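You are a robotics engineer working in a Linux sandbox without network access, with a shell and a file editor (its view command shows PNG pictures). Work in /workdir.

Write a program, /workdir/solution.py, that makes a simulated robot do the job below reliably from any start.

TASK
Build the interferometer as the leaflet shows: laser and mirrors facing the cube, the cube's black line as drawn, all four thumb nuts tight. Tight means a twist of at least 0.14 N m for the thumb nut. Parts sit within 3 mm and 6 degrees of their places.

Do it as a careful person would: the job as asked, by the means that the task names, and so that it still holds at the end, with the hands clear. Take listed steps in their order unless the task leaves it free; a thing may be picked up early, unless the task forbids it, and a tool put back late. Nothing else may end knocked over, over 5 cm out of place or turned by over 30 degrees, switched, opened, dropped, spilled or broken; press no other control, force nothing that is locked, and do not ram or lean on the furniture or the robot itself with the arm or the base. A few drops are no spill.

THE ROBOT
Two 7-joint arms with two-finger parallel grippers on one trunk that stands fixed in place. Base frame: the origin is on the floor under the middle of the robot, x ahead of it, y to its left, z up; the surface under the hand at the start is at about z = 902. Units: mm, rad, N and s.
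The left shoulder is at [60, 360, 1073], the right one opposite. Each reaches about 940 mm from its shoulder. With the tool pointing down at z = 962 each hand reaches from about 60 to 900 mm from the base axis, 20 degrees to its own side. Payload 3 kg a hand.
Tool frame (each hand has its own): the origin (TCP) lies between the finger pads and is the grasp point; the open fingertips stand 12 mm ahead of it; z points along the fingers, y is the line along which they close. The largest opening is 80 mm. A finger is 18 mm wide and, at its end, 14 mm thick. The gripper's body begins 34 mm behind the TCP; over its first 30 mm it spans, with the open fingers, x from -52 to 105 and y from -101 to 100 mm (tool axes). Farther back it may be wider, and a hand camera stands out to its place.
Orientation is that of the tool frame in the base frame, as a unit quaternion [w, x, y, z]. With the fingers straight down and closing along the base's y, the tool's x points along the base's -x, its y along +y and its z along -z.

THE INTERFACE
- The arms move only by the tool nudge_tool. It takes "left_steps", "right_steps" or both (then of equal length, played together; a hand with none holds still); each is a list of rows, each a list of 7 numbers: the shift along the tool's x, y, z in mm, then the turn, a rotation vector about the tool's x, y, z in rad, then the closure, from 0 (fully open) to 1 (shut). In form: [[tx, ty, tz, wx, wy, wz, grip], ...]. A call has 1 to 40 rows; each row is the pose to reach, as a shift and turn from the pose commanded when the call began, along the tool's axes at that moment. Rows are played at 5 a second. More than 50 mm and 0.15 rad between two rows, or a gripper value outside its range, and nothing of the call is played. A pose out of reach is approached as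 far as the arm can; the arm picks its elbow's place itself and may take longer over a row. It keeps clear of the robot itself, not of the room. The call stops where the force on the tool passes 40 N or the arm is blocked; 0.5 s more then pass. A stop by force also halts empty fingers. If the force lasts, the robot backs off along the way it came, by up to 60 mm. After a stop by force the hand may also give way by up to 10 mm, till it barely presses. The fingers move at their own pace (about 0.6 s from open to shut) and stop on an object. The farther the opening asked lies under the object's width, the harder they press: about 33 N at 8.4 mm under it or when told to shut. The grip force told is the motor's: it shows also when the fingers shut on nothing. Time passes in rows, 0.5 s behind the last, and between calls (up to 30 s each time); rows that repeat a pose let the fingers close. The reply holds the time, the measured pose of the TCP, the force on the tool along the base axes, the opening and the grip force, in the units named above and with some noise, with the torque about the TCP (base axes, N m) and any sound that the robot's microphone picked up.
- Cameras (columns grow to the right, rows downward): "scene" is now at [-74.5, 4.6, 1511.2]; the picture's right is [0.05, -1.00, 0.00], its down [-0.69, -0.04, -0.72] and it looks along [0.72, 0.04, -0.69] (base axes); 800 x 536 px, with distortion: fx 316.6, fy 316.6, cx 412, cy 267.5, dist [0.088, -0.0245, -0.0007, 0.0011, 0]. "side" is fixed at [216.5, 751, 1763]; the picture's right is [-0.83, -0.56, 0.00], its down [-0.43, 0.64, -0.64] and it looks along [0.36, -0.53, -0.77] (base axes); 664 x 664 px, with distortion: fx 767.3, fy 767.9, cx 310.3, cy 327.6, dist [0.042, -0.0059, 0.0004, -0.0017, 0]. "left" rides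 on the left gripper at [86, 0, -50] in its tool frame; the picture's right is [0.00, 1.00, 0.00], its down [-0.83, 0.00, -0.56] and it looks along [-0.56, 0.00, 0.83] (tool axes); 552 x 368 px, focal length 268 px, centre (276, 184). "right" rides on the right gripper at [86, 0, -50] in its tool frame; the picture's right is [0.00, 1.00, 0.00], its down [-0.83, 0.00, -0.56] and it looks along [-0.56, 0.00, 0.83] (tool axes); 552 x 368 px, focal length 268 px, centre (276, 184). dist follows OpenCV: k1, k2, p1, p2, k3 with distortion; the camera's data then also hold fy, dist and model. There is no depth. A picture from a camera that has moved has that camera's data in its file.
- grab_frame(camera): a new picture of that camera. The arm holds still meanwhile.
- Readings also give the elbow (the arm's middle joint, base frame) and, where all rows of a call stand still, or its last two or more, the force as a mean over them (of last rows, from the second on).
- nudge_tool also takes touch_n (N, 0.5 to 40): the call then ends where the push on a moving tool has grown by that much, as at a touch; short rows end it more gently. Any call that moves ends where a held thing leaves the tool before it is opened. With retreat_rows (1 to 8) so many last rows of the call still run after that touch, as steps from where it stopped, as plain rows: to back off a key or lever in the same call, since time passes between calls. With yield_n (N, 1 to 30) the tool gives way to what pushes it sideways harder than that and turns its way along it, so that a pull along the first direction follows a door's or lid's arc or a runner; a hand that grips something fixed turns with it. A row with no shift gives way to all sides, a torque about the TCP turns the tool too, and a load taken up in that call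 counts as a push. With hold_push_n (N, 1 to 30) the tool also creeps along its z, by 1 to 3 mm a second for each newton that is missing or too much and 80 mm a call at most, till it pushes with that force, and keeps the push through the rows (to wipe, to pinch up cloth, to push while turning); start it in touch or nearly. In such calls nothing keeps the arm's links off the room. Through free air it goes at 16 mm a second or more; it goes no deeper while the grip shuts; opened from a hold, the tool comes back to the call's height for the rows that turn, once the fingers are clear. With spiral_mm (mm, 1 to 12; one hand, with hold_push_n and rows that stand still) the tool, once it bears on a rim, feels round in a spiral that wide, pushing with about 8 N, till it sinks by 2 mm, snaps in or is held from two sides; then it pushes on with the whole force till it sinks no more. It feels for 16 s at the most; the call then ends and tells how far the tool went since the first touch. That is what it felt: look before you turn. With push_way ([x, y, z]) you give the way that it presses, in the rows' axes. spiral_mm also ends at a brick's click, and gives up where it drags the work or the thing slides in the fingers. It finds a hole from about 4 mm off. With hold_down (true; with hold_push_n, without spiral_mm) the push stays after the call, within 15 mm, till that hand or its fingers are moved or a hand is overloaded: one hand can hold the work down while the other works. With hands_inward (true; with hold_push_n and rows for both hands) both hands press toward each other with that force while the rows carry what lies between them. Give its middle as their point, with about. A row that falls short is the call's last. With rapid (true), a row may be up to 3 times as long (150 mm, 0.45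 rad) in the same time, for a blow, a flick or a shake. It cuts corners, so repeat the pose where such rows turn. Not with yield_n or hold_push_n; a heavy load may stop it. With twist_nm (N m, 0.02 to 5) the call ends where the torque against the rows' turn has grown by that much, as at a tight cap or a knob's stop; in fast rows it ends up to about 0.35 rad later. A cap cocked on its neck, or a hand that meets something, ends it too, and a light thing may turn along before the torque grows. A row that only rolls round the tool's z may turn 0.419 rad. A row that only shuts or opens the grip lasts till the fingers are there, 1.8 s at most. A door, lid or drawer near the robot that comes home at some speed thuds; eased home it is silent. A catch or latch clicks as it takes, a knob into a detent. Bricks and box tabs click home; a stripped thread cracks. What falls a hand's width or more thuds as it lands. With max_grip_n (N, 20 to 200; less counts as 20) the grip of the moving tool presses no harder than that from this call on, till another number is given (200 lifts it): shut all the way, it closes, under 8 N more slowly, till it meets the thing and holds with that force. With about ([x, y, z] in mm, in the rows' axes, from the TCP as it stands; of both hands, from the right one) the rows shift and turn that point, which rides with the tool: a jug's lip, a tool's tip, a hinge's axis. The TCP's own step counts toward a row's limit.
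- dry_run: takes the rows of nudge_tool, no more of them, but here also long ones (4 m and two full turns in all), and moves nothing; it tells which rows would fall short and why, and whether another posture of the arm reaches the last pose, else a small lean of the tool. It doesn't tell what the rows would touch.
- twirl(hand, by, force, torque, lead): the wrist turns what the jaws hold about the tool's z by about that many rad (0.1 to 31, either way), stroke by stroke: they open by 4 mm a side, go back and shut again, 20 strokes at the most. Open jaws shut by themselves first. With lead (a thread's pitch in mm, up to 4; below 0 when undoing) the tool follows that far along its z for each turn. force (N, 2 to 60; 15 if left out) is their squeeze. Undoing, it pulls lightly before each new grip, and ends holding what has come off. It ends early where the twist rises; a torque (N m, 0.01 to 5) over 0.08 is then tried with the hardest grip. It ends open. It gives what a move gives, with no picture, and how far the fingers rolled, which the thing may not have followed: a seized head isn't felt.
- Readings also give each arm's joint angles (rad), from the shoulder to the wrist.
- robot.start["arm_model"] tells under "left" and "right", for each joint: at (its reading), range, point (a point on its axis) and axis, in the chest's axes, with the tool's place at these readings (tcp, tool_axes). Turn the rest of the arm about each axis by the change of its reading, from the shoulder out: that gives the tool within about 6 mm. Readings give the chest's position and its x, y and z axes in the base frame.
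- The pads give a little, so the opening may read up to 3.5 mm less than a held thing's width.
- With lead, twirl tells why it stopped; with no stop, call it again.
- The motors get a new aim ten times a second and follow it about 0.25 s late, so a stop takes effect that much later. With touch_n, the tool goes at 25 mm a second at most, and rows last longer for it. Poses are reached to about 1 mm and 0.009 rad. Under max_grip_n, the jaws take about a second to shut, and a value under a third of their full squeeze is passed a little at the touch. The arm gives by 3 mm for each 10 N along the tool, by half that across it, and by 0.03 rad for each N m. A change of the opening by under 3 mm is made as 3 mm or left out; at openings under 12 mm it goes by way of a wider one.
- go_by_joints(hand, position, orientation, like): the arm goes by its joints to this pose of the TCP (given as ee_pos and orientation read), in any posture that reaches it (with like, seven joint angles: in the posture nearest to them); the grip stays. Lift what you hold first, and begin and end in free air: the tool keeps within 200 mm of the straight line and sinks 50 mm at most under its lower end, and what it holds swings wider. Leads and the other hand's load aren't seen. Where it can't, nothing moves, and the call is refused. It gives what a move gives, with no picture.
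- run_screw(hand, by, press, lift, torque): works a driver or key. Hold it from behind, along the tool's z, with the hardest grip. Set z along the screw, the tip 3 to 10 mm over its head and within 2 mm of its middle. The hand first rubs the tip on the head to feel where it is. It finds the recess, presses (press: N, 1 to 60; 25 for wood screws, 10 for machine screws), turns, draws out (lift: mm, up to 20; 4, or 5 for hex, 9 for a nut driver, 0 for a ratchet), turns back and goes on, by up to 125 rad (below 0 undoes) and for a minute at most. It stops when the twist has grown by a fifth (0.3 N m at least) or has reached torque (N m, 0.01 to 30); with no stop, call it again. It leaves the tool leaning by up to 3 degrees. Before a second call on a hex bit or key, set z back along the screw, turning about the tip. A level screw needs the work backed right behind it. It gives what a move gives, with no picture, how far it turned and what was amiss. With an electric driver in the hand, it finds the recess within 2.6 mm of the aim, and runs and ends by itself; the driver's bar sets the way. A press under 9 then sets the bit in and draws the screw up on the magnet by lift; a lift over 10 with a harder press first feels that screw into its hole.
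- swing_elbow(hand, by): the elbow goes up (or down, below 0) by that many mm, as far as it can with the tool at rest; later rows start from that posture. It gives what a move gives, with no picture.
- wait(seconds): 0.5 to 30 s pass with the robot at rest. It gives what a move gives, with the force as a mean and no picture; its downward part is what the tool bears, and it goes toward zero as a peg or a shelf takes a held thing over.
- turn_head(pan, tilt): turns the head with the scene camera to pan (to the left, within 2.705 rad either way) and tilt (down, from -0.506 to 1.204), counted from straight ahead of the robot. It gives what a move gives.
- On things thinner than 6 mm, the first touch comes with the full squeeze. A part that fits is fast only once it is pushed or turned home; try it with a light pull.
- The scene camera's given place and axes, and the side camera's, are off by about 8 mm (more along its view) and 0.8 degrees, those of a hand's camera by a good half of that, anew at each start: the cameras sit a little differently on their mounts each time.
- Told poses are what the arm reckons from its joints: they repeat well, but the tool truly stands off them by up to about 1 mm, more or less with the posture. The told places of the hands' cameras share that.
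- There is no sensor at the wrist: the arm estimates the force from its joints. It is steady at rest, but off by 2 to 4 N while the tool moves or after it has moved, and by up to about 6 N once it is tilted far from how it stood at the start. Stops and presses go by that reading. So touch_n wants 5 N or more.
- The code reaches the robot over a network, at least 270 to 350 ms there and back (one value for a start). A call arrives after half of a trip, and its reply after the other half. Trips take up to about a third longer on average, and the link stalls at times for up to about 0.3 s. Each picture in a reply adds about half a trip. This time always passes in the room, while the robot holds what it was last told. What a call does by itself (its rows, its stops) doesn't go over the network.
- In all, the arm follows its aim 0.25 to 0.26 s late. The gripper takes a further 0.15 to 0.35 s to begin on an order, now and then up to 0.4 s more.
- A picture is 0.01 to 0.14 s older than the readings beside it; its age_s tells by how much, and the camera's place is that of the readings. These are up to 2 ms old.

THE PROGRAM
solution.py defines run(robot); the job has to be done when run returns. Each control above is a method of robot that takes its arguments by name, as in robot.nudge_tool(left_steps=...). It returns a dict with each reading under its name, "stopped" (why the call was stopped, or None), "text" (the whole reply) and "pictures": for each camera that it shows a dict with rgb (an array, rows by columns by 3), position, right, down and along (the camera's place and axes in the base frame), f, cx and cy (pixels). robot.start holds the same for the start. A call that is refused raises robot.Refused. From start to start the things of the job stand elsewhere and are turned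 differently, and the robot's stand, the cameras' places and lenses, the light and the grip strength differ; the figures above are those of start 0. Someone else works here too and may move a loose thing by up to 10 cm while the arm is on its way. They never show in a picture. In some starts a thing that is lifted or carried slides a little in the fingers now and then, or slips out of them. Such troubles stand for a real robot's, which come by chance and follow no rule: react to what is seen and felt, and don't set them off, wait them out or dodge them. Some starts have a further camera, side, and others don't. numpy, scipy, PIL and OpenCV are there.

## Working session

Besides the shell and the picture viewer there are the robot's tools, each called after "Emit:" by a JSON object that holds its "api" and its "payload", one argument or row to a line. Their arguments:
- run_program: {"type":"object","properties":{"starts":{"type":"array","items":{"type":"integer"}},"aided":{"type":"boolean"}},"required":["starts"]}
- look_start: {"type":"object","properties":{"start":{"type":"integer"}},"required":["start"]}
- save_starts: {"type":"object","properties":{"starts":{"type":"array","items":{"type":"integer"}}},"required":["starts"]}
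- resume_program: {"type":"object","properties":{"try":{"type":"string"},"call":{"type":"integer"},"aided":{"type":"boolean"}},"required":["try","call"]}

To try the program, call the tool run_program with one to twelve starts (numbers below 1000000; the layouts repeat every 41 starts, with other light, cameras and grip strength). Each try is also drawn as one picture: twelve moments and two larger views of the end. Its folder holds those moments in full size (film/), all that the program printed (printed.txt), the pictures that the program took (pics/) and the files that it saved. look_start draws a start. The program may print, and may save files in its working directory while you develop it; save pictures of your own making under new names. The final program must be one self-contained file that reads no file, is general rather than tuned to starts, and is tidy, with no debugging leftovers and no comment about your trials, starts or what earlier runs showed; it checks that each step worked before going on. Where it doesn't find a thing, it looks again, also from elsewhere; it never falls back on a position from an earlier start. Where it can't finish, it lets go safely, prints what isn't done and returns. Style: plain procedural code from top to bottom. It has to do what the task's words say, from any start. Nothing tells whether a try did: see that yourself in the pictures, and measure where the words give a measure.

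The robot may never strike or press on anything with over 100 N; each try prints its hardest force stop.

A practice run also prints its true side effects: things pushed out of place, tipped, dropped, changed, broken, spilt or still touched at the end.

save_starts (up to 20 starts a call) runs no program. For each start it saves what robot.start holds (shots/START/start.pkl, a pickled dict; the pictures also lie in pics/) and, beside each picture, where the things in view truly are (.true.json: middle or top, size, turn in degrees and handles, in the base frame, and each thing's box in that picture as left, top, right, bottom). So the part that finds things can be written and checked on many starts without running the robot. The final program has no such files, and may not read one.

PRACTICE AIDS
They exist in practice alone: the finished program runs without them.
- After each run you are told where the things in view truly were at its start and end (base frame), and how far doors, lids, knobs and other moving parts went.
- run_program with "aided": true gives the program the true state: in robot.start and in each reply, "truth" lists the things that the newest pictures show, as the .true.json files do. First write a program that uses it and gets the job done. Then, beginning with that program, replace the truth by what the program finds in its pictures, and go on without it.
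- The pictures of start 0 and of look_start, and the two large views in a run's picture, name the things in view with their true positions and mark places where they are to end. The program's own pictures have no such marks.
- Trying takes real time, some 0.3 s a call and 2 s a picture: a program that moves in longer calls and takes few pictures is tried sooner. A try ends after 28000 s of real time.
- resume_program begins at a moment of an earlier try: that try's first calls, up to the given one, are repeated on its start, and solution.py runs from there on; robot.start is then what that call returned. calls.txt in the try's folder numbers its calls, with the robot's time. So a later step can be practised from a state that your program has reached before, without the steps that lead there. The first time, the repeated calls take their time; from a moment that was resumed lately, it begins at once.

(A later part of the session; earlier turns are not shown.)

```bash
cd /workdir; sed -n 1,290p src/p8.py
```

```text
# Looking round

IN_FRONT = upright(620, 0, 902 - MAT_LEVEL)
PLATE_LOOKS = [((10, 25), 330, 0, -.4), ((10, 25), 280, -1.1, -.2), ((20, 25), 290, .8, -.1), ((0, 0), 210, -.4, .15),
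               ((-10, 40), 200, -1.7, -.4)]
BENCH_LOOKS = [(-220, 130), (-220, 400), (-30, 430), (-10, 260), (170, 290), (170, 450)]


def set_up(robot):
    start = robot.start
    world.update({'robot': robot, 'reading': dict(start), 'arm model': start['arm_model'], 'arms': {}, 'mount': {},
                  'chest': frame(np.transpose(start['chest axes']), start['chest position']),
                  'closure': dict.fromkeys(HANDS, 0.), 'failures': {hand: [] for hand in HANDS},
                  'plate': IN_FRONT, 'leaflet': IN_FRONT @ BEHIND_PLATE, 'rack': None, 'things': [],
                  'plan': None, 'carrying': None})
    for hand in HANDS:
        places, axes, pose = skeleton(hand, joints(hand))
        low, high = start['arm_model'][hand]['range'][6]
        world['arms'][hand] = (places[0], -np.sign(pose[:3, 2] @ axes[6]) * (low + high) / 2, (high - low) / 2)
        world['mount'][hand] = inv(tool(hand)) @ told_camera(start['pictures'][hand])


def find_plate():
    """Find the plate roughly with the head's camera, turning the head if need be, and then with the hands' cameras."""
    pictures = world['robot'].start['pictures']
    first = {name: make_view(pictures[name], told_camera(pictures[name])) for name in ('scene', *HANDS)}
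    views = [first['scene']]
    for pan in (0., .4, -.4, 0.):
        score, pose = guess_plate(views, IN_FRONT, 260)
        note('scene', score)  # DEV
        if score > .5:
            score, closer = guess_plate([first[hand] for hand in HANDS], pose, 80)
            world['plate'] = closer if score > .6 else pose
            world['leaflet'] = world['plate'] @ BEHIND_PLATE
            return
        command('turn_head', pan=pan, tilt=.8)
        picture = command('grab_frame', camera='scene')['pictures']['scene']
        views.append(make_view(picture, told_camera(picture)))
    raise LookupError('the base plate is not to be seen')


def calibrate(hand):
    """Look at the plate from several sides, and from more if it isn't made out well. Returns the views."""
    views = []
    for swerve, enough in ((0, .87), (.4, .8), (-.4, .7)):
        for (x, y), distance, yaw, pitch in PLATE_LOOKS:
            views += look(hand, carry(world['plate'], [x, y, 0]), distance, side_of(hand) * yaw + swerve, pitch)
        rough = guess_plate(views, world['plate'], 80)[1]
        offsets = grid([-6, 0, 6], [-6, 0, 6], [-6, 0, 6]).reshape(-1, 3)[1::2]
        if fit_plate(hand, views, [rough @ upright(*offset) for offset in offsets], 10.) > enough:
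            return views
    raise RuntimeError(f'the {hand} camera does not make out the plate')


def survey(hand):
    views = []
    for x, y in BENCH_LOOKS:
        place = carry(world['plate'], [x, 25 + side_of(hand) * y, 0])
        views += look(hand, place, 290, -.5 * azimuth(hand, place), -.3)
    return views


def take_stock():
    """Find the plate, calibrate both hand cameras on it, and find the leaflet and the parts."""
    world.update(rack=None, things=[])
    find_plate()
    close, heights, views = {}, [], []
    for hand in nearest_hands(world['plate'][:3, 3]):
        close[hand] = calibrate(hand)
        heights.append(world['plate'][2, 3])
        views += close[hand] + survey(hand)
    if np.ptp(heights) > 6:
        raise RuntimeError('the two cameras disagree on the height of the plate')
    for hand in close:
        fit_plate(hand, close[hand], [raised(world['plate'], np.mean(heights) - world['plate'][2, 3])], .1)
    for view in views:
        view['camera'] = view['tool'] @ world['mount'][view['hand']]
    fit_leaflet(views)
    for kind, *_ in STEPS:
        slot = RACK_SLOTS[kind][len(missing(kind))] if kind in RACK_SLOTS else None
        thing = {'kind': kind, 'model': MODELS[kind], 'slot': slot, 'in rack': slot is not None, 'tight': False}
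        world['things'].append(thing)
        forget(thing, world['plate'][:3, 3])
    for guess in reversed(examine(find_blobs(views, surroundings()), views, 'standing')):
        for thing in missing(guess['kind']) * is_possible(MODELS[guess['kind']], guess['pose']):
            forget(thing, guess['pose'][:3, 3])
    return True


def look_for(thing):
    """Search for a lost thing round its last place, with one hand and then with the other, and then everywhere."""
    views, doubtful, place = [], [], thing['last place']
    for hand in nearest_hands(place):
        close = look(hand, place, 240, -1.2) + look(hand, place, 240, 1.2) + look(hand, place, 330)
        if close:
            views += close
            review(views, place)
            search_seats(thing, views)
            doubtful += identify(views, place, 150) if thing['pose'] is None else []
        if thing['pose'] is not None:
            break
    else:
        doubtful += identify(views + survey('left') + survey('right'), place, 900)
        for guess in sorted(doubtful, key=lambda guess: -guess['score']):
            if guess['score'] > .48 and guess['kind'] == thing['kind']:
                accept(guess)
    thing['sought'] = True


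# Taking and placing

def lower(hand, level, pace=1.5, touch=8.):
    """Go straight down to a level until the hand meets something. Returns the level reached."""
    way = level - tool(hand)[2, 3]
    stopped = shift(hand, np.linspace(0, way * UP, int(abs(way) / pace) + 2)[1:], touch_n=touch)
    if stopped: note('   lower', stopped[:170], tool(hand)[2, 3] - level, world['reading'][hand + '_ft_force'])  # DEV
    reached = tool(hand)[2, 3]
    if not stopped and reached > level + 1.2:
        shift(hand, [(reached - level) * UP])
    return reached


def settle(hand, goal, point):
    """Bring a point that rides with the tool more exactly over its place than a single move does."""
    play(hand, path(hand, tool(hand), goal))
    for _ in range(15):
        miss = carry(goal - tool(hand), point) * [1, 1, 0]
        miss *= abs(miss) > .2
        if not miss.any():
            break
        shift(hand, [2 * np.sign(miss), .7 * miss, .7 * miss])


def refit(thing, pose, views, reaches=(8, 5, 3, 2), **spreads):
    """Fit a thing to close views. Returns the share of its edges that match, and its pose."""
    result = fit([loose_body(thing['model'], pose, **spreads)], views, reaches, surroundings(thing), wobble=STEADY)
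    if spreads.get('tilt') != .1: keep('fit', views[-1], [(thing['model'], result['poses'][0])])  # DEV
    note('  fit', world['n'], result['support'][0], result['seen'][0], tw(inv(pose) @ result['poses'][0]))  # DEV
    return result['support'][0], views[-1]['camera'] @ inv(result['cameras'][-1]) @ result['poses'][0]


def refit_placed(thing, pose, views, **spreads):
    """Fit a thing where it was put, and at the heights at which it may be stuck over that. Returns the best fit."""
    support, found = refit(thing, pose, views, **spreads)
    fits = [refit(thing, raised(pose, height), views, rise=2., tilt=.1) for height in range(5, 26, 5)]
    stuck = max(fits, key=lambda item: item[0])
    return stuck if stuck[0] > support + (.2 if 'thread' in thing['model'] else .1) else (support, found)


def lose(thing, place):
    forget(thing, place)
    raise RuntimeError(f'the {thing["kind"]} is not where it should be')


def fit_held(thing, held, view, spreads):
    """Fit a held thing to a view from its hand. Returns the share of its edges that match, and its pose in the tool.

    The spreads count along and about the tool's axes, with its z turned to the vertical.
    """
    pivot = view['tool'] @ frame(turn([0, np.arctan2(view['tool'][2, 0], view['tool'][2, 2]), 0]))
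    result = fit([(thing['model'], view['tool'] @ held, pivot, np.array(spreads))], [view], (10, 6, 4, 3, 2),
                 surroundings(thing), wobble=FIXED)
    note('  held', opening(view['hand']), result['support'][0], result['seen'][0], tw(inv(view['tool']) @ result['poses'][0] @ inv(thing['held'])))  # DEV
    return result['support'][0], inv(view['tool']) @ result['poses'][0]


def take(plan):
    """Pick a thing up and measure how it sits in the fingers."""
    hand, thing, hold = plan['hand'], plan['thing'], plan['hold']
    park(other_hand(hand))
    if world['closure'][hand] > 0:
        set_jaws(hand, 80)
    grasp = plan['start'] @ hold
    travel(hand, raised(grasp, max(60, world['plate'][2, 3] + 85 - grasp[2, 3])))
    arrange_elbow(hand, path(hand, tool(hand), grasp))
    views = [snapshot(hand)]
    support, pose = refit(thing, plan['start'], views, (10, 6, 4, 3, 2), rise=.7)
    if support < (.55 if 'thread' in thing['model'] else .42):
        lose(thing, grasp[:3, 3])
    thing['pose'] = pose
    grasp, gap = pose @ hold, min(plan['width'] + OPEN_TO_TAKE, 80)
    set_jaws(hand, gap)
    play(hand, path(hand, tool(hand), raised(grasp, tool(hand)[2, 3] - grasp[2, 3] - 5)))
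    if lower(hand, grasp[2, 3], 3.) > grasp[2, 3] + 2:
        lose(thing, grasp[:3, 3])
    support, pose = refit(thing, pose, views + [snapshot(hand)], (5, 3, 2, 2), rise=1.)
    set_jaws(hand, 0)
    if not -4 - 40 * plan['skew'] < opening(hand) - plan['width'] < 2:
        set_jaws(hand, gap)
        lose(thing, grasp[:3, 3])
    offset = twist_to_frame(frame_to_twist(inv(tool(hand)) @ pose @ hold) * [1, 0, 1, 0, 1, 0])
    thing.update({'pose': None, 'in rack': False, 'held': offset @ inv(hold)})
    world['carrying'] = plan
    view = snapshot(hand)
    dump_hold('take', view, thing)  # DEV
    thing['support'], thing['held'] = fit_held(thing, thing['held'], view, [.8, .4, .15, .007, .015, .007])
    keep('held', view, [(thing['model'], view['tool'] @ thing['held'])])  # DEV
    lifts = np.arange(25, 101, 15)
    lifted = [raised(tool(hand) @ thing['held'], lift) for lift in lifts]
    free = clearance(height_maps(), lifted, thing['model']['edges'][:, :3]) > 0
    if STRESS: world['drop in'] = world['dice'].integers(1, 38) if world['dice'].random() < STRESS / (1 + 2 * thing.get('drops', 0)) else None  # DEV
    go_up(hand, lifts[free.argmax()])


def check_hold(hand, thing):
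    """Take a picture of the held thing and follow it if it has slid in the fingers. Returns the view."""
    view, model = snapshot(hand), thing['model']
    dump_hold('check', view, thing)  # DEV
    support, held = fit_held(thing, thing['held'], view, [.4, .3, .4, .007, .015, .007])
    change = frame_to_twist(held @ inv(thing['held']))
    if support < .8 * thing['support'] or norm(change[:3]) > .8 or norm(change[3:]) > .03:
        shifts = grid(np.arange(-6, 7), [0], np.arange(-3, 4)).reshape(-1, 3)
        tries = []
        for sunk, angle in itertools.product(np.arange(-12, 43, 6), np.arange(-.6, .61, .06)):
            pose = raised(view['tool'] @ frame(turn([0, angle, 0])) @ thing['held'], -sunk)
            scores = edge_scores(model, pose, shifts @ view['tool'][:3, :3].T, [view], surroundings(thing))
            tries.append((scores.max(), frame(EYE, shifts[scores.argmax()]) @ inv(view['tool']) @ pose))
        guesses = [thing['held']] + [guess for _, guess in sorted(tries, key=lambda item: -item[0])[:6]]
        fits = [fit_held(thing, guess, view, [.3, .3, 3, .01, .1, .01]) for guess in guesses] + [(support + .04, held)]
        sideways = [norm(view['tool'][:2, :3] @ (found @ inv(thing['held']))[:3, 3]) for _, found in fits]
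        support, held = fits[np.argmax([share - .06 * way for (share, _), way in zip(fits, sideways)])]
        keep('slid', view, [(thing['model'], view['tool'] @ held)])  # DEV
        note('  SLID', world['n'], support, tw(held @ inv(thing['held'])))  # DEV
    if support < min(.4, .7 * thing['support']):
        raise RuntimeError(f'the {thing["kind"]} has shifted in the fingers')
    thing.update(held=held, support=support)
    return view


def sight_target(views, target, base, load=()):
    """Where the arm has to take a place on the plate to be, judged from the plate and the parts on it."""
    bodies = [(PLATE, world['plate'], world['plate'], FIXED)]
    bodies += [loose_body(thing['model'], thing['pose'], .4, .1, .003) for thing in built_parts()]
    views = [dict(view, screens=view['screens'] + [(thing['model'], view['tool'] @ thing['held']) for thing in load])
             for view in views]
    result = fit(bodies, views, (6, 4, 3, 2), wobble=STEADY, mount=ON_MOUNT)
    error = views[-1]['camera'] @ inv(result['cameras'][-1])
    t0 = target  # DEV
    for thing, pose in zip(built_parts(), result['poses'][1:]):
        if thing['step'] == base:
            target = pose @ inv(thing['pose']) @ target
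    keep('above', views[-1], [(b[0], error @ p) for b, p in zip(bodies, result['poses'])] + [(t['model'], views[-1]['tool'] @ t['held']) for t in load])  # DEV
    note('  target', world['n'], result['support'][0], result['seen'][0], (error @ t0 - t0)[:3, 3], tw(inv(t0) @ target))  # DEV
    return error @ target


def insert(plan, depth, base):
    """Lower the held thing into its place. Returns that place as the arm reckons it, and the gap left under it."""
    hand, thing = plan['hand'], plan['thing']
    travel(hand, raised(plan['end'], depth + 45) @ inv(thing['held']), thing)
    arrange_elbow(hand, path(hand, tool(hand), plan['end'] @ inv(thing['held'])))
    views = [check_hold(hand, thing)]
    play(hand, path(hand, tool(hand), raised(plan['end'], depth + 7) @ inv(thing['held']), 12.))
    views.append(check_hold(hand, thing))
    target = sight_target(views, plan['end'], base, [thing])
    goal = target @ inv(thing['held'])
    settle(hand, raised(goal, depth + 3), carry(thing['held'], thing['model'].get('meets', [0, 0, 0])))
    gap = lower(hand, goal[2, 3] - 3) - goal[2, 3]
    if gap > thing['model'].get('thread', 0) + 2.5:
        before = tool(hand)  # DEV
        shift(hand, np.zeros((2, 3)), hold_push_n=8., spiral_mm=3., push_way=(-tool(hand)[2, :3]).tolist())
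        note('  SPIRAL', gap, world['last']['stopped'], (inv(before) @ tool(hand))[:3, 3], tw(inv(target) @ tool(hand) @ thing['held']))  # DEV
        gap = lower(hand, goal[2, 3] - 3) - goal[2, 3]
    note('  gap', gap, world['reading'][hand + '_ft_force'])  # DEV
    return target, gap


def let_go(plan, pose):
    """Open the fingers, rise, and look where the thing stands. Returns its pose."""
    hand, thing = plan['hand'], plan['thing']
    thing.update(pose=pose, held=None)
    world['carrying'] = None
    world['drop in'] = None  # DEV
    set_jaws(hand, plan['width'] + OPEN_TO_LEAVE)
    go_up(hand, 60)
    set_jaws(hand, 80)
    views = [snapshot(hand)]
    dump_hold('left' if plan['final'] else 'down', views[0], thing)  # DEV
    support, pose = refit_placed(thing, pose, views)
    if support < .5:
        lose(thing, pose[:3, 3])
    thing['pose'] = right_way_round(thing['model'], pose, views, surroundings(thing), 8.)
    return thing['pose']


def set_down(plan):
    hand, thing = plan['hand'], plan['thing']
    goal = tipped(thing['model'], plan['end'], (plan['end'] @ inv(thing['held']))[None], plan['lean'])[0][0]
    travel(hand, raised(goal, 45), thing)
    lower(hand, goal[2, 3] - 4, 2.5)
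```

```bash
cd /workdir; sed -n 290,530p src/p8.py; cat src/dev_tools.py
```

```text
    lower(hand, goal[2, 3] - 4, 2.5)
    let_go(plan, plan['end'])


def sits_at(model, pose, target):
    """Whether a part's pose looks like the target. A nut may still stand on top of its thread."""
    miss, thread = carry(inv(target) @ pose, model['middle']) - model['middle'], model.get('thread', 0)
    miss[2] -= np.clip(miss[2], -3, thread)
    twist = 0 if thread else wrap(yaw_of(inv(target) @ pose), 2 * np.pi / model['turns'])
    return norm(miss) < 2.8 and norm([*swing(target[:3, 2], pose[:3, 2]), twist]) < (.12 if thread else .08)


def put(plan, number):
    """Put the held thing into its place on the plate and check that it sits there."""
    thing, (_, _, depth, base) = plan['thing'], STEPS[number]
    thread = thing['model'].get('thread', 0)
    for _ in range(3):
        target, gap = insert(plan, depth, base)
        if gap < thread + 2.5:
            break
        go_up(plan['hand'], depth + 15 - gap)
    else:
        raise RuntimeError(f'the {thing["kind"]} does not go into its place')
    if not sits_at(thing['model'], let_go(plan, raised(target, thread)), target):
        raise RuntimeError(f'the {thing["kind"]} does not sit right')
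    thing.update(pose=raised(plan['end'], thread), step=number)


# Screwing the nuts, whose thread has a pitch of 1 mm

TIGHT, NUT_OPENING = .14, 32


def plan_strokes(nut, seat):
    """The hand, first tool pose and length of the strokes that turn a nut clockwise."""
    maps, step = height_maps(nut), .1
    best = (0, None, None, 0)
    for hand, tilt in itertools.product(HANDS, np.arange(-.5, .51, .1)):
        hold = tool_pose([0, 0, 19], 0, [0, tilt, 0]) @ upright(0, 0, -3)
        poses = np.array([seat @ upright(0, 0, 0, -step * k) @ hold for k in range(90)])
        roll, room = posture(hand, poses)
        free = (room > 3) & (posture(hand, raised(poses, 60))[1] > 0) & (clearance(maps, poses, hand_points(34)) >= 3)
        for first in range(63):
            length = step * (np.append(free[first:first + 25], False).argmin() - 1)
            score = length - 3 * abs(tilt) - .05 * abs(roll[first] + length / 2) + .001 * room[first]
            if length > .3 and score + 9 > best[0]:
                best = (score + 9, hand, poses[first], length)
    return best[1:]


def stroke(hand, start, stud, angle):
    """Let go of a nut, turn back, grip it and turn it clockwise by an angle."""
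    world['closure'][hand] = 1 - NUT_OPENING / 80
    stopped = play(hand, [tool(hand), *path(hand, tool(hand), start)])
    world['closure'][hand] = 1.
    if stopped or play(hand, [about(stud, -part) @ tool(hand) for part in np.linspace(0, angle, int(angle / .14) + 2)]):
        raise RuntimeError('the hand met something while turning a nut')
    if abs(opening(hand) - 21) > 3:
        raise RuntimeError('the nut is not between the fingers')


def bears_twist(hand, start, angle):
    """Tighten a nut with the wrist's own torque limit. Returns whether the twist rose to that limit."""
    set_jaws(hand, NUT_OPENING)
    play(hand, path(hand, tool(hand), start))
    reply = command('twirl', hand=hand, by=angle, force=33., torque=TIGHT + .02)
    note('  twirl', reply['stopped'], opening(hand), tw(inv(start) @ tool(hand)), reply.get('sound', ''))  # DEV
    set_jaws(hand, NUT_OPENING)
    return 'rose to the torque' in (reply['stopped'] or '')


def screw(nut, seat):
    """Run a nut down its stud, tighten it, and check its twist and its height."""
    hand, start, length = plan_strokes(nut, seat)
    if hand is None:
        raise RuntimeError('there is no room to turn the nut')
    note('  strokes', hand, length, np.degrees(np.arccos(-start[2, 2])))  # DEV
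    park(other_hand(hand))
    travel(hand, raised(start, 50))
    arrange_elbow(hand, [start] + [about(seat[:3, 3], -angle) @ start for angle in np.arange(0, length, .2)])
    error = sight_target([snapshot(hand)], seat, None) @ inv(seat)
    start, stud = error @ start, (error @ seat)[:3, 3]
    set_jaws(hand, NUT_OPENING)
    play(hand, path(hand, tool(hand), raised(start, 45)))
    if lower(hand, start[2, 3], 3.) > start[2, 3] + 3:
        raise RuntimeError('the fingers do not get round the nut')
    for _ in range(int(2 * np.pi * (nut['pose'][2, 3] - seat[2, 3] + .3) / length) + 1):
        stroke(hand, start, stud, length)
    rises = 0
    for _ in range(8):
        rises += bears_twist(hand, start, min(length, .5))
        for _ in range(3):
            stroke(hand, start, stud, length)
        if rises == 2:
            break
    if VERIFY: verify_nut(hand, start, stud, length, rises)  # DEV
    set_jaws(hand, NUT_OPENING)
    go_up(hand, 60)
    set_jaws(hand, 80)
    pose = refit(nut, error @ seat, [snapshot(hand)], slide=.2, rise=3.)[1]
    height = pose[2, 3] - stud[2]
    nut.update(pose=raised(seat, np.clip(height, .5, 6)), tight=rises > 0 and height < 1.5)
    if not nut['tight']:
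        raise RuntimeError('the nut is not tight yet')
    nut['pose'] = seat


# The job

def recover():
    """After a mishap, set down what is still held, open the fingers and bring the hands up."""
    plan, world['carrying'] = world['carrying'], None
    if plan:
        hand, thing = plan['hand'], plan['thing']
        set_jaws(hand, 0)
        if opening(hand) > EMPTY:
            world['carrying'] = plan
            set_down(plan_set_down(plan))
        else:
            forget(thing, tool(hand)[:3, 3])
    for hand in HANDS:
        height = tool(hand)[2, 3] - world['plate'][2, 3]
        if world['closure'][hand] == 1:
            set_jaws(hand, opening(hand) + OPEN_TO_LEAVE)
        if height < 125:
            go_up(hand, 130 - height)


def work_on(number):
    """Do the next thing that a step of the leaflet needs. Returns whether the step is done."""
    kind, target = STEPS[number][0], world['plate'] @ STEPS[number][1]
    thing = placed(number)
    if (STRESS or NOSCREW) and thing: thing['tight'] = True  # DEV
    world['number'] = number  # DEV
    if thing is None or (kind == 'thumb nut' and not thing['tight']): save_world(number)  # DEV
    if thing:
        if kind == 'thumb nut' and not thing['tight']:
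            screw(thing, target)
        return True
    for thing in world['things']:
        if thing['pose'] is None and (thing['kind'] == kind or not thing['sought']):
            look_for(thing)
    for thing in world['things']:
        if thing['kind'] == kind and thing['pose'] is not None and sits_at(thing['model'], thing['pose'], target):
            thing.update(pose=raised(target, thing['model'].get('thread', 0)), step=number)
            return False
    plan = world['plan'] = plan_step(kind, target)
    note(number, plan['thing']['kind'], plan['hand'], plan['final'], plan['cost'], plan['width'], plan['hold'][:3, 3], 'tilts', np.degrees([np.arccos(-(plan[k] @ plan['hold'])[2, 2]) for k in ('start', 'end')]).round(), plan['lean'] or '', plan['skew'] or '')  # DEV
    take(plan)
    if plan['final']:
        put(plan, number)
    else:
        set_down(plan)
    world['plan'] = None
    return False


def inspect():
    """Look over the finished work and forget the parts that aren't in their places."""
    hand = nearest_hands(world['plate'][:3, 3])[0]
    views = []
    for (x, y), yaw in (((0, 100), -1.2), ((0, 100), 1.2), ((30, -30), 1.2), ((30, -30), -1.2), ((20, 20), 0)):
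        views += look(hand, carry(world['plate'], [x, y, 25]), 260, yaw)
    for k, view in enumerate(views): dump_hold(f'end{k}', view, world['things'][0])  # DEV
    bodies = [loose_body(thing['model'], thing['pose'], 1.5, 1.5, .02) for thing in built_parts()]
    result = fit(bodies + [(PLATE, world['plate'], world['plate'], FIXED)], views, (4, 3, 2, 2), mount=ON_MOUNT)
    views = [dict(view, camera=camera) for view, camera in zip(views, result['cameras'])]
    for thing in built_parts():
        support, pose = refit_placed(thing, thing['pose'], views, slide=1.5, tilt=.02)
        note('inspect', thing['step'], support, tw(inv(thing['pose']) @ pose))  # DEV
        if support < .35 or not sits_at(thing['model'], pose, thing['pose']):
            print(f'The {thing["kind"]} of step {thing["step"] + 1} has left its place.')
            forget(thing, thing['pose'][:3, 3])
    return True


def retire():
    for hand in HANDS:
        park(hand)
    return True


def persist(action, *arguments):
    """Repeat an action until it is done, recovering from each mishap. Returns whether it got done."""
    patience, troubled = 30, False
    while patience > 0:
        patience -= 1
        try:
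            if troubled:
                recover()
            troubled = False
            if action(*arguments):
                return True
        except (RuntimeError, LookupError, ValueError, cv2.error, world['robot'].Refused) as trouble:
            print(f'Trouble: {trouble}.')
            if type(trouble) in (KeyError, IndexError) or isinstance(trouble, (ValueError, cv2.error)) and not isinstance(trouble, world['robot'].Refused): raise  # DEV
            note(f'TROUBLE {arguments}: {trouble}', world['calls'], tw(inv(world['plate']) @ tool('left'))[:3], tw(inv(world['plate']) @ tool('right'))[:3])  # DEV
            plan, world['plan'], troubled = world['plan'], None, True
            patience -= 7 * isinstance(trouble, LookupError)
            if plan:
                stuck = world['carrying'] and opening(plan['hand']) > EMPTY
                world['failures'][plan['hand']].append(plan['end' if stuck else 'start'] @ plan['hold'])
    return False


def undone():
    """What is left of the job, in words."""
    left = []
    for number, (kind, *_) in enumerate(STEPS):
        if placed(number) is None:
            left.append(f'step {number + 1}, the {kind}, is not in its place')
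        elif kind == 'thumb nut' and not placed(number)['tight']:
            left.append(f'step {number + 1}, the {kind}, is not tight')
    return left


def build():
    if STRESS:  # DEV
        for number, (kind, _, _, base) in enumerate(STEPS):  # DEV
            base = {2: 0, 3: 1, 10: 9, 11: 10, 12: 10}.get(number, base)  # DEV
            if (base is None or placed(base)) and not persist(work_on, number): note('FAILED', number); persist(lambda: recover() or True)  # DEV
        return  # DEV
    for _ in range(3):
        if not all(persist(work_on, number) for number in range(len(STEPS))) or not persist(inspect) or not undone():
            return


def run(robot):
    set_up(robot)
    world['dice'] = np.random.default_rng(int(abs(robot.start['left_ee_pos'][0] * 1000 + robot.start['right_ee_pos'][1] * 77)) + SEED)  # DEV
    if persist(take_stock):
        build()
    persist(lambda: recover() or retire())
    print('Not done: ' + '; '.join(undone()) + '.' if undone() else 'The interferometer is built.')
np.set_printoptions(precision=2, suppress=True, linewidth=200)
def note(*a):
    with open('log.txt', 'a') as f:
        print(*[round(float(x), 2) if isinstance(x, (float, np.floating)) else x for x in a], file=f)
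def tw(pose):
    return (frame_to_twist(pose) * [1, 1, 1, 57.3, 57.3, 57.3]).round(1)
def keep(tag, view, items=()):
    im = cv2.resize((255 * (view['rgb'][..., ::-1] / 255.) ** .7).astype(np.uint8), None, fx=2, fy=2, interpolation=cv2.INTER_CUBIC)
    for m, X in items:
        rows = visible_edges(m, X, view, [(a, b) for a, b in items if b is not X])
        for q in (project(view, carry(inv(view['camera']) @ X, rows[:, :3])) + .5) * 2 - .5:
            im[int(round(q[1])), int(round(q[0]))] = (0, 255, 0)
    world['n'] = world.get('n', 0) + 1
    cv2.imwrite(f"k{world['n']:03d}_{tag}.jpg", im, [cv2.IMWRITE_JPEG_QUALITY, 93])
import pickle
def save_world(tag):
    w = {k: v for k, v in world.items() if k not in ('robot', 'things', 'reading', 'carrying', 'last')}
    w['things'] = [{k: v for k, v in t.items() if k != 'model'} for t in world['things']]
    pickle.dump(w, open(f"w{world.get('calls', 0):04d}_{tag}.pkl", 'wb'))
def load_world(robot, path):
    w = pickle.load(open(path, 'rb'))
    for t in w['things']: t['model'] = MODELS[t['kind']]
    world.update(w, robot=robot, reading=dict(robot.start), carrying=None)

STRESS, SEED = 0., 0
def stress(hand, rows):
    if world['carrying'] and world.get('drop in') is not None:
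        if world['drop in'] < len(rows):
            k, world['drop in'] = world['drop in'], None
            thing = world['carrying']['thing']; thing['drops'] = thing.get('drops', 0) + 1
            rows = rows[:k + 1]; rows.append(rows[-1][:6] + [max(0., 1 - (opening(hand) + 8) / 80)])
            note('  DROP', thing['kind'], k)
        else:
            world['drop in'] -= len(rows)
    return rows

VERIFY = False
def verify_nut(hand, start, stud, length, rises):
    def truth():
        t = command('grab_frame', camera=hand)['truth']
        t = t['things'] if isinstance(t, dict) else t
        t = min([t for t in t if 'nut' in str(t)], key=lambda t: norm(np.array(t['centre']) - stud))
        return t['yaw']
    out = [truth()]
    grip = world['reading'][hand + '_grasp_force']
    for k in range(8):
        stroke(hand, start, stud, length); out.append(truth())
    note('VERIFY', rises, length, np.degrees(np.arccos(-start[2, 2])), grip, out)

def dump_hold(tag, view, thing):
    w = {k: v for k, v in world.items() if k in ('plate', 'leaflet', 'rack', 'mount', 'arms')}
    w['things'] = [{k: v for k, v in t.items() if k != 'model'} for t in world['things']]
    d = dict(tag=tag, world=w, index=[t is thing for t in world['things']].index(True), rgb=view['rgb'], tool=view['tool'], hand=view['hand'],
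             opening=opening(view['hand']), truth=world['last'].get('truth'))
    pickle.dump(d, open(f"h{world.get('calls', 0):04d}_{tag}.pkl", 'wb'))
WIDE, NOSCREW = (), False
```

```bash
cd /workdir; cat dev/replay.py; cat /tmp/w/b1.py; cat /tmp/w/tail_a.py; ls runs/047_start31 | head -80; tail -40 runs/047_start31/log.txt; nproc
```

```text
"""views of a try, rebuilt from its pictures"""
from data import *
import core, glob, json, re, os
class R: pass
def open_run(name):
    d=glob.glob(f'/workdir/runs/{name}')[0]; n=int(d.split('start')[1])%41
    grabs=[int(l.split()[0]) for l in open(d+'/calls.txt') if 'grab_frame' in l]
    files=sorted((f for f in glob.glob(d+'/pics/*.png') if not os.path.basename(f).startswith('000')),key=lambda f:int(os.path.basename(f).split('_')[0]))
    assert len(files)==len(grabs),(len(files),len(grabs))
    return d,dict(zip(grabs,files)),sorted(glob.glob(d+'/w*.pkl'))
def load(p):
    r=R(); r.start={}; load_world(r,p)
    for t in world['things']:
        if 'in rack' not in t: t['in rack']=t['slot'] is not None
TOLD=frame(np.array([[0,1,0],[-.829,0,-.559],[-.559,0,.829]]).T,(86,0,-50))
def view_of(f,width=80):
    pic=json.load(open(f[:-3]+'json')); pic['rgb']=cv2.imread(f)[...,::-1]; hand=f.split('_')[-1][:-4]
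    pose=told_camera(pic)@inv(world['told'][hand] if 'told' in world else TOLD)
    return make_view(pic,pose@world['mount'][hand],[(finger_model(width),pose)],hand=hand,tool=pose)
import sys; sys.path.insert(0,'/workdir/dev')
from replay import *
import time
load('/workdir/runs/047_start38/w0943_14.pkl')
t=[t for t in world['things'] if t['kind']=='lens cell'][0]
m=t['model']; target=world['plate']@STEPS[14][1]
for v in [(-106.2,53.3,-8.1,-2.,-90.5,-2.2),(-176.4,-91.6,-7.8,64.8,72.,-62.7),(-100.7,-238.5,-6.3,105.7,-37.1,105.6),(-197.6,1.5,-8.3,-66.7,-71.4,-64.9)]:
    t['pose']=world['plate']@twist_to_frame(np.array(v)/[1,1,1,57.3,57.3,57.3])
    c=carry(inv(world['plate'])@t['pose'],m['corners'])
    print(v,'low',np.sort(c[:,2])[:4].round(2))
    maps=height_maps(t)
    for h in HANDS:
        c=hold_costs(h,m,t['pose'],maps,OPEN_TO_TAKE,.5)[0]; e=hold_costs(h,m,target,maps,OPEN_TO_LEAVE,1.5)[0]
        print('  ',h,np.isfinite(c).sum(),c.min(),np.isfinite(e).sum(),e.min())
    t0=time.time()
    for leans in (LEANS[:3],LEANS):
        p=plan_move(t,target,leans); print('   ',p['cost'],p.get('lean'),round(time.time()-t0))

def run(robot):
    load_world(robot, '/workdir/runs/043_start111/w0730_12.pkl')
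    world['closure'] = {h: 1 - round(opening(h)) / 80 for h in HANDS}
    for number in (12,):
        print(number, persist(work_on, number))
calls.txt
film
film.png
h0061_take.pkl
h0065_check.pkl
h0067_check.pkl
h0077_left.pkl
h0085_take.pkl
h0089_check.pkl
h0091_check.pkl
h0107_left.pkl
h0120_take.pkl
h0124_check.pkl
h0126_check.pkl
h0134_left.pkl
h0221_take.pkl
h0224_check.pkl
h0226_check.pkl
h0234_left.pkl
h0353_take.pkl
h0357_check.pkl
h0359_check.pkl
h0377_left.pkl
h0385_take.pkl
h0389_check.pkl
h0391_check.pkl
h0399_left.pkl
h0416_take.pkl
h0424_down.pkl
h0435_take.pkl
h0439_check.pkl
h0441_check.pkl
h0449_left.pkl
h0457_take.pkl
h0460_check.pkl
h0462_check.pkl
h0470_left.pkl
k001_found.jpg
k002_found.jpg
k003_found.jpg
k004_found.jpg
k005_found.jpg
k006_found.jpg
k007_found.jpg
k008_found.jpg
k009_found.jpg
k010_found.jpg
k011_found.jpg
k012_found.jpg
k013_found.jpg
k014_fit.jpg
k015_fit.jpg
k016_held.jpg
k017_above.jpg
k018_fit.jpg
k019_fit.jpg
k020_fit.jpg
k021_held.jpg
k022_above.jpg
k023_fit.jpg
k024_fit.jpg
k025_fit.jpg
k026_held.jpg
k027_above.jpg
k028_fit.jpg
k029_above.jpg
k030_fit.jpg
k031_fit.jpg
k032_fit.jpg
k033_held.jpg
k034_above.jpg
k035_fit.jpg
k036_above.jpg
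k037_fit.jpg
k038_fit.jpg
k039_fit.jpg
k040_held.jpg
k041_above.jpg
k042_fit.jpg
k043_fit.jpg
  fit 51 0.39 267.0 [ 0.6  0.7 -1.5  0.6 -2.7 -0.8]
  fit 51 0.29 267.0 [ 0.5  0.6  0.4  0.4 -0.1 -0.2]
  fit 51 0.27 263.0 [ 0.2 -2.7 -1.9  0.1  0.4 -0.6]
  fit 51 0.29 279.0 [ 1.5 -1.4 -0.1 -1.7 -5.   3.3]
6 prism table right True 2.06 33.0 [  0.   -26.83  18.38] tilts [37. 38.]  
  fit 52 0.8 200.0 [-0.2  0.9  0.5  0.1  0.5  0.3]
  fit 53 0.79 443.0 [-0.   0.5 -0.7  1.2  0.4 -0.2]
  held 33.0 0.75 221.0 [ 0.3  0.2  0.2  0.3 -0.4 -0.3]
  held 33.0 0.84 221.0 [-0.3  0.1  0.3  0.1 -0.7 -0. ]
  held 33.0 0.85 221.0 [-0.   0.1  0.  -0.   0.1 -0.1]
  target 55 0.93 212.0 [ 0.5  -1.   -1.39] [-0.  0.  0.  0.  0.  0.]
  gap -0.17 [-0.4, 6.9, 1.2]
  fit 56 0.78 214.0 [ 0.1  0.1 -1.   1.  -0.3  0.3]
  fit 56 0.76 214.0 [ 0.3  0.4 -5.6  1.6 -0.7  0.4]
  fit 56 0.53 214.0 [-2.4  2.8 -6.   6.1  5.   0.9]
  fit 56 0.48 214.0 [ 1.2 -0.8 -1.8  0.2  0.1  1.5]
  fit 56 0.4 214.0 [ 0.6  1.7  0.4  4.7 -0.6  0.4]
  fit 56 0.41 214.0 [-0.3  0.1 -0.7  2.1  0.5  0.1]
7 splitter cube right True 0.43 25.4 [-0.    0.   21.05] tilts [0. 0.]  
  fit 57 0.96 123.0 [-0.2 -0.4  0.5 -0.1 -0.7  0. ]
  fit 58 0.93 246.0 [ 0.3 -0.1 -1.  -0.2  0.5 -0. ]
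  held 24.8 0.99 99.0 [-0.3  0.4 -0.1  0.1  0.3 -0.1]
  held 24.8 0.8 99.0 [-0.2  0.   0.1  0.   0.1  0. ]
  held 24.8 0.81 99.0 [-0.2  0.   0.1  0.   0.1 -0. ]
  target 60 0.9 352.0 [-0.36  0.49 -1.65] [ 0.   0.1 -0.1 -0.   0.1  0.2]
  gap 0.92 [-1.0, 1.8, 1.4]
  fit 61 0.81 106.0 [ 0.9  0.2  0.  -0.4  0.6  0. ]
  fit 61 0.77 106.0 [-1.3 -0.1 -2.7 -1.3  1.9 -0.6]
  fit 61 0.38 123.0 [ 0.5  0.3 -0.1 -0.1 -0.7  0.7]
  fit 61 0.35 123.0 [-1.5  0.3 -0.7  1.   2.3  1.2]
  fit 61 0.23 123.0 [ 0.8  0.9 -0.1 -0.3  1.1  2.7]
  fit 61 0.33 123.0 [ 0.9 -0.6  0.1 -3.2  3.8 -1.7]
  ways 8.0 [ 0.  0. 21. 29.] [29] white
TROUBLE (8,): no laser riser can be taken 470 [-78.3 363.8 321.9] [  0.    0.5 109.3]
  found laser riser 0.99 [329.4 329.4 -13.4  -0.2  -0.3  87.7]
TROUBLE (8,): no laser riser can be taken 478 [233.9 327.3 233.5] [ -75.4 -451.9  323.3]
  found laser riser 0.99 [329.2 329.4 -13.2  -0.2  -0.2  87.7]
TROUBLE (8,): no laser riser can be taken 484 [234.5 328.2 233.9] [ -75.4 -451.9  323.3]
  found laser riser 0.98 [329.4 329.5 -13.4  -0.2  -0.2  87.6]
TROUBLE (8,): no laser riser can be taken 490 [234.5 327.5 234.2] [ -75.4 -451.9  323.3]
2
```

View /workdir/runs/047_start31/film.png

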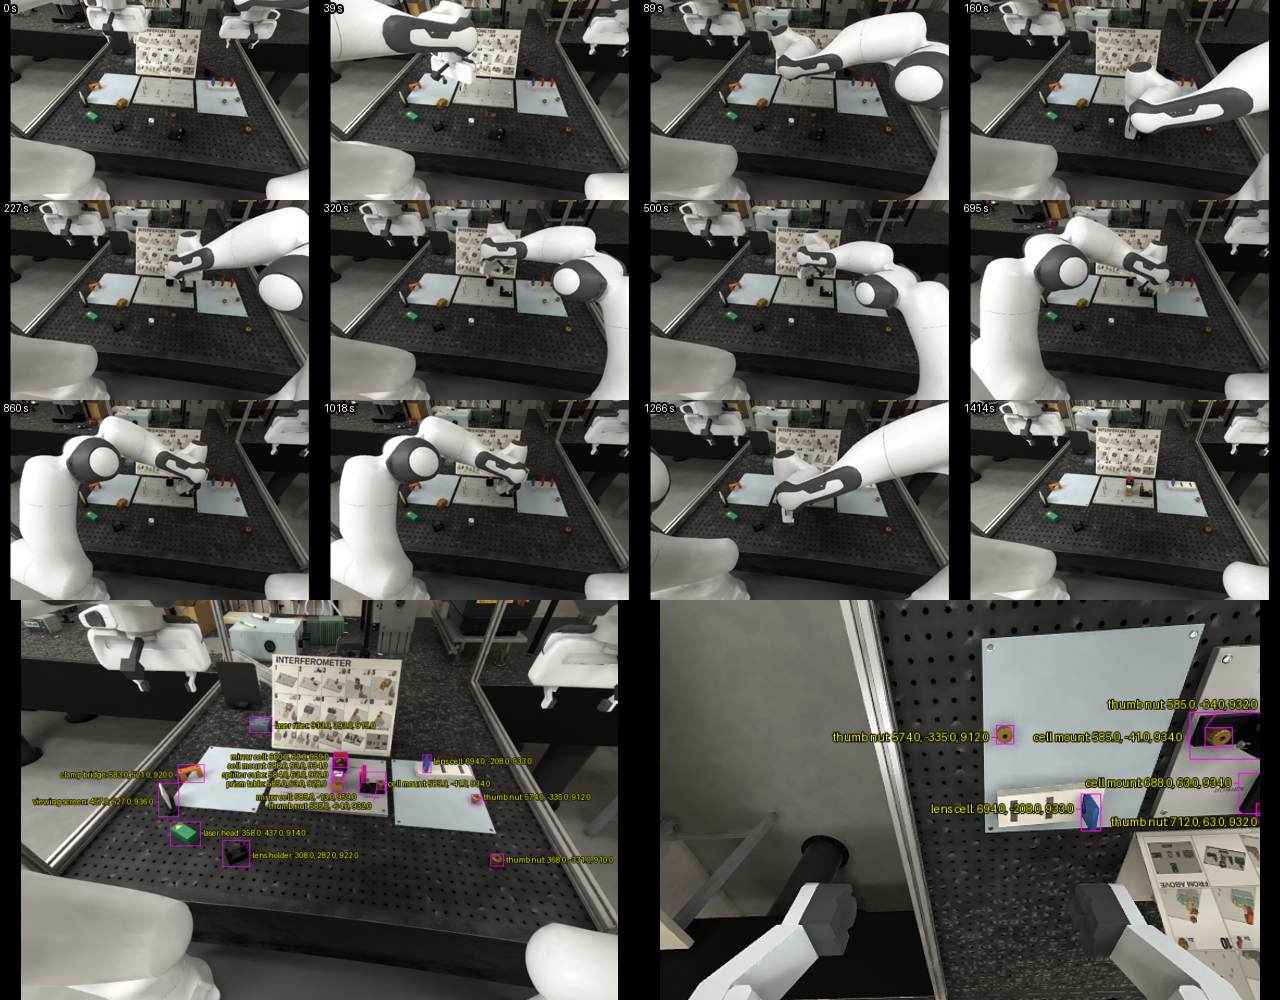

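```bash
cd /workdir; ls runs/047_start31/film runs/047_start31/w*; ls runs/047_start31/k*found* | tail -3; ls /tmp/w/*.py | tail -30; cat /tmp/w/b2.py; cat /tmp/w/b3.py
```

```text
runs/047_start31/w0052_0.pkl
runs/047_start31/w0077_1.pkl
runs/047_start31/w0107_2.pkl
runs/047_start31/w0134_2.pkl
runs/047_start31/w0213_3.pkl
runs/047_start31/w0234_3.pkl
runs/047_start31/w0333_4.pkl
runs/047_start31/w0377_5.pkl
runs/047_start31/w0399_6.pkl
runs/047_start31/w0424_6.pkl
runs/047_start31/w0449_7.pkl
runs/047_start31/w0470_8.pkl
runs/047_start31/w0471_8.pkl
runs/047_start31/w0478_8.pkl
runs/047_start31/w0484_8.pkl

runs/047_start31/film:
00_0s.png
01_39s.png
02_89s.png
03_160s.png
04_227s.png
05_320s.png
06_500s.png
07_695s.png
08_860s.png
09_1018s.png
10_1266s.png
11_1414s.png
runs/047_start31/k062_found.jpg
runs/047_start31/k063_found.jpg
runs/047_start31/k064_found.jpg
/tmp/w/a2.py
/tmp/w/a3.py
/tmp/w/a4.py
/tmp/w/a5.py
/tmp/w/b1.py
/tmp/w/b2.py
/tmp/w/b3.py
/tmp/w/b4.py
/tmp/w/core043.py
/tmp/w/core_pre_tidy.py
/tmp/w/e1.py
/tmp/w/e2.py
/tmp/w/e3.py
/tmp/w/e4.py
/tmp/w/e5.py
/tmp/w/final.py
/tmp/w/gap.py
/tmp/w/gap2.py
/tmp/w/t1.py
/tmp/w/t10.py
/tmp/w/t2.py
/tmp/w/t3.py
/tmp/w/t4.py
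/tmp/w/t5.py
/tmp/w/t6.py
/tmp/w/t7.py
/tmp/w/t8.py
/tmp/w/t9.py
/tmp/w/tail_a.py
/tmp/w/x.py
import sys; sys.path.insert(0,'/workdir/dev')
from replay import *
import time
load('/workdir/runs/047_start31/w0449_7.pkl')
t=[t for t in world['things'] if t['kind']=='laser riser'][0]
m=t['model']; print(tw(inv(world['plate'])@t['pose']), tw(inv(world['plate'])@world['leaflet']))
maps=height_maps(t); hand='left'
for skew in [SQUARE]:
    tools,widths,_=holds(m,skew)
    poses=np.array([t['pose']@upright(0,0,0,np.pi*k)@x for k in range(2) for x in tools]); w=np.tile(widths,2)
    ok=(poses[:,2,2]<-np.cos(1.35))&(abs(poses[:,2,1])<.42); poses,w=poses[ok],w[ok]
    r=posture(hand,poses)[1]; r2=posture(hand,raised(poses,80))[1]
    short=np.array([shortfalls(maps[:1],p,hand_points(min(x+14,80)))[0,0] for p,x in zip(poses,w)])
    for k in np.argsort(np.maximum(short,-np.minimum(r,r2)))[:14]:
        print(w[k],(inv(t['pose'])@poses[k])[:3,3].round(1),poses[k][:3,2].round(2),poses[k][:3,0].round(2),r[k].round(1),r2[k].round(1),short[k].round(1))
import sys; sys.path.insert(0,'/workdir/dev')
from replay import *
import core, time
load('/workdir/runs/047_start38/w0503_10.pkl')
d=pickle.load(open(sorted(glob.glob('/workdir/runs/047_start38/h050*_down.pkl'))[0],'rb'))
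hand='left'; start=d['tool']
plan=plan_step('clamp bridge',world['plate']@STEPS[10][1])
grasp=plan['start']@plan['hold']; goal=raised(grasp,max(60,world['plate'][2,3]+85-grasp[2,3]))
print(start.round(2),goal.round(2),posture(hand,start),posture(hand,goal),world['arms'])
for straighten in (False,True):
    for n,route in enumerate(routes(hand,start,goal,32.,straighten)):
        roll,room=posture(hand,route)
        if n%6==0: print(straighten,len(route),'roll',roll.round(1),'\n   room',room.round())
```

```bash
cd /workdir; cat src/p[0-9]*.py src/dev_tools.py > dev/core.py; python3 /tmp/w/b2.py; ls runs/046_start31 | head; cat runs/046_start31/printed.txt | head -30; grep -n "riser" runs/046_start31/*.txt | head
```

```text
[329.3 329.1 -13.1  -0.4  -0.2  87.7] [188.9  43.7 -11.4  -0.1  -0.   -0.9]
59.0 [25.5  0.   5. ] [ 0.01 -0.   -1.  ] [ 0.04  1.   -0.  ] -55.3 -63.4 10.6
59.0 [25.5  0.   5. ] [ 0.01 -0.   -1.  ] [ 0.04  1.   -0.  ] -55.3 -63.4 10.6
59.0 [25.5  0.  10.5] [ 0.01 -0.   -1.  ] [ 0.04  1.   -0.  ] -55.6 -64.2 5.1
59.0 [25.5  0.  10.5] [ 0.01 -0.   -1.  ] [ 0.04  1.   -0.  ] -55.6 -64.2 5.1
59.0 [34.  0.  5.] [ 0.01 -0.   -1.  ] [ 0.04  1.   -0.  ] -56.3 -64.3 10.6
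59.0 [34.  0.  5.] [ 0.01 -0.   -1.  ] [ 0.04  1.   -0.  ] -56.3 -64.3 10.6
59.0 [8.9 0.  5. ] [ 0.   -0.13 -0.99] [ 0.04  0.99 -0.13] -56.5 -64.5 11.7
59.0 [8.9 0.  5. ] [ 0.   -0.13 -0.99] [ 0.04  0.99 -0.13] -56.5 -64.5 11.7
59.0 [25.5  0.  14.6] [ 0.01 -0.   -1.  ] [ 0.04  1.   -0.  ] -55.8 -64.8 1.0
59.0 [25.5  0.  14.6] [ 0.01 -0.   -1.  ] [ 0.04  1.   -0.  ] -55.8 -64.8 1.0
59.0 [25.5  0.  16. ] [ 0.01 -0.   -1.  ] [ 0.04  1.   -0.  ] -55.9 -65.1 -0.4
59.0 [25.5  0.  16. ] [ 0.01 -0.   -1.  ] [ 0.04  1.   -0.  ] -55.9 -65.1 -0.4
59.0 [34.   0.  10.5] [ 0.01 -0.   -1.  ] [ 0.04  1.   -0.  ] -56.5 -65.1 5.1
59.0 [34.   0.  10.5] [ 0.01 -0.   -1.  ] [ 0.04  1.   -0.  ] -56.5 -65.1 5.1
calls.txt
film
film.png
pics
printed.txt
solution.py
Trouble: no laser riser can be taken.
Trouble: no laser riser can be taken.
Trouble: the laser riser is not where it should be.
Trouble: the thumb nut is not where it should be.
The interferometer is built.
runs/046_start31/printed.txt:1:Trouble: no laser riser can be taken.
runs/046_start31/printed.txt:2:Trouble: no laser riser can be taken.
runs/046_start31/printed.txt:3:Trouble: the laser riser is not where it should be.
```

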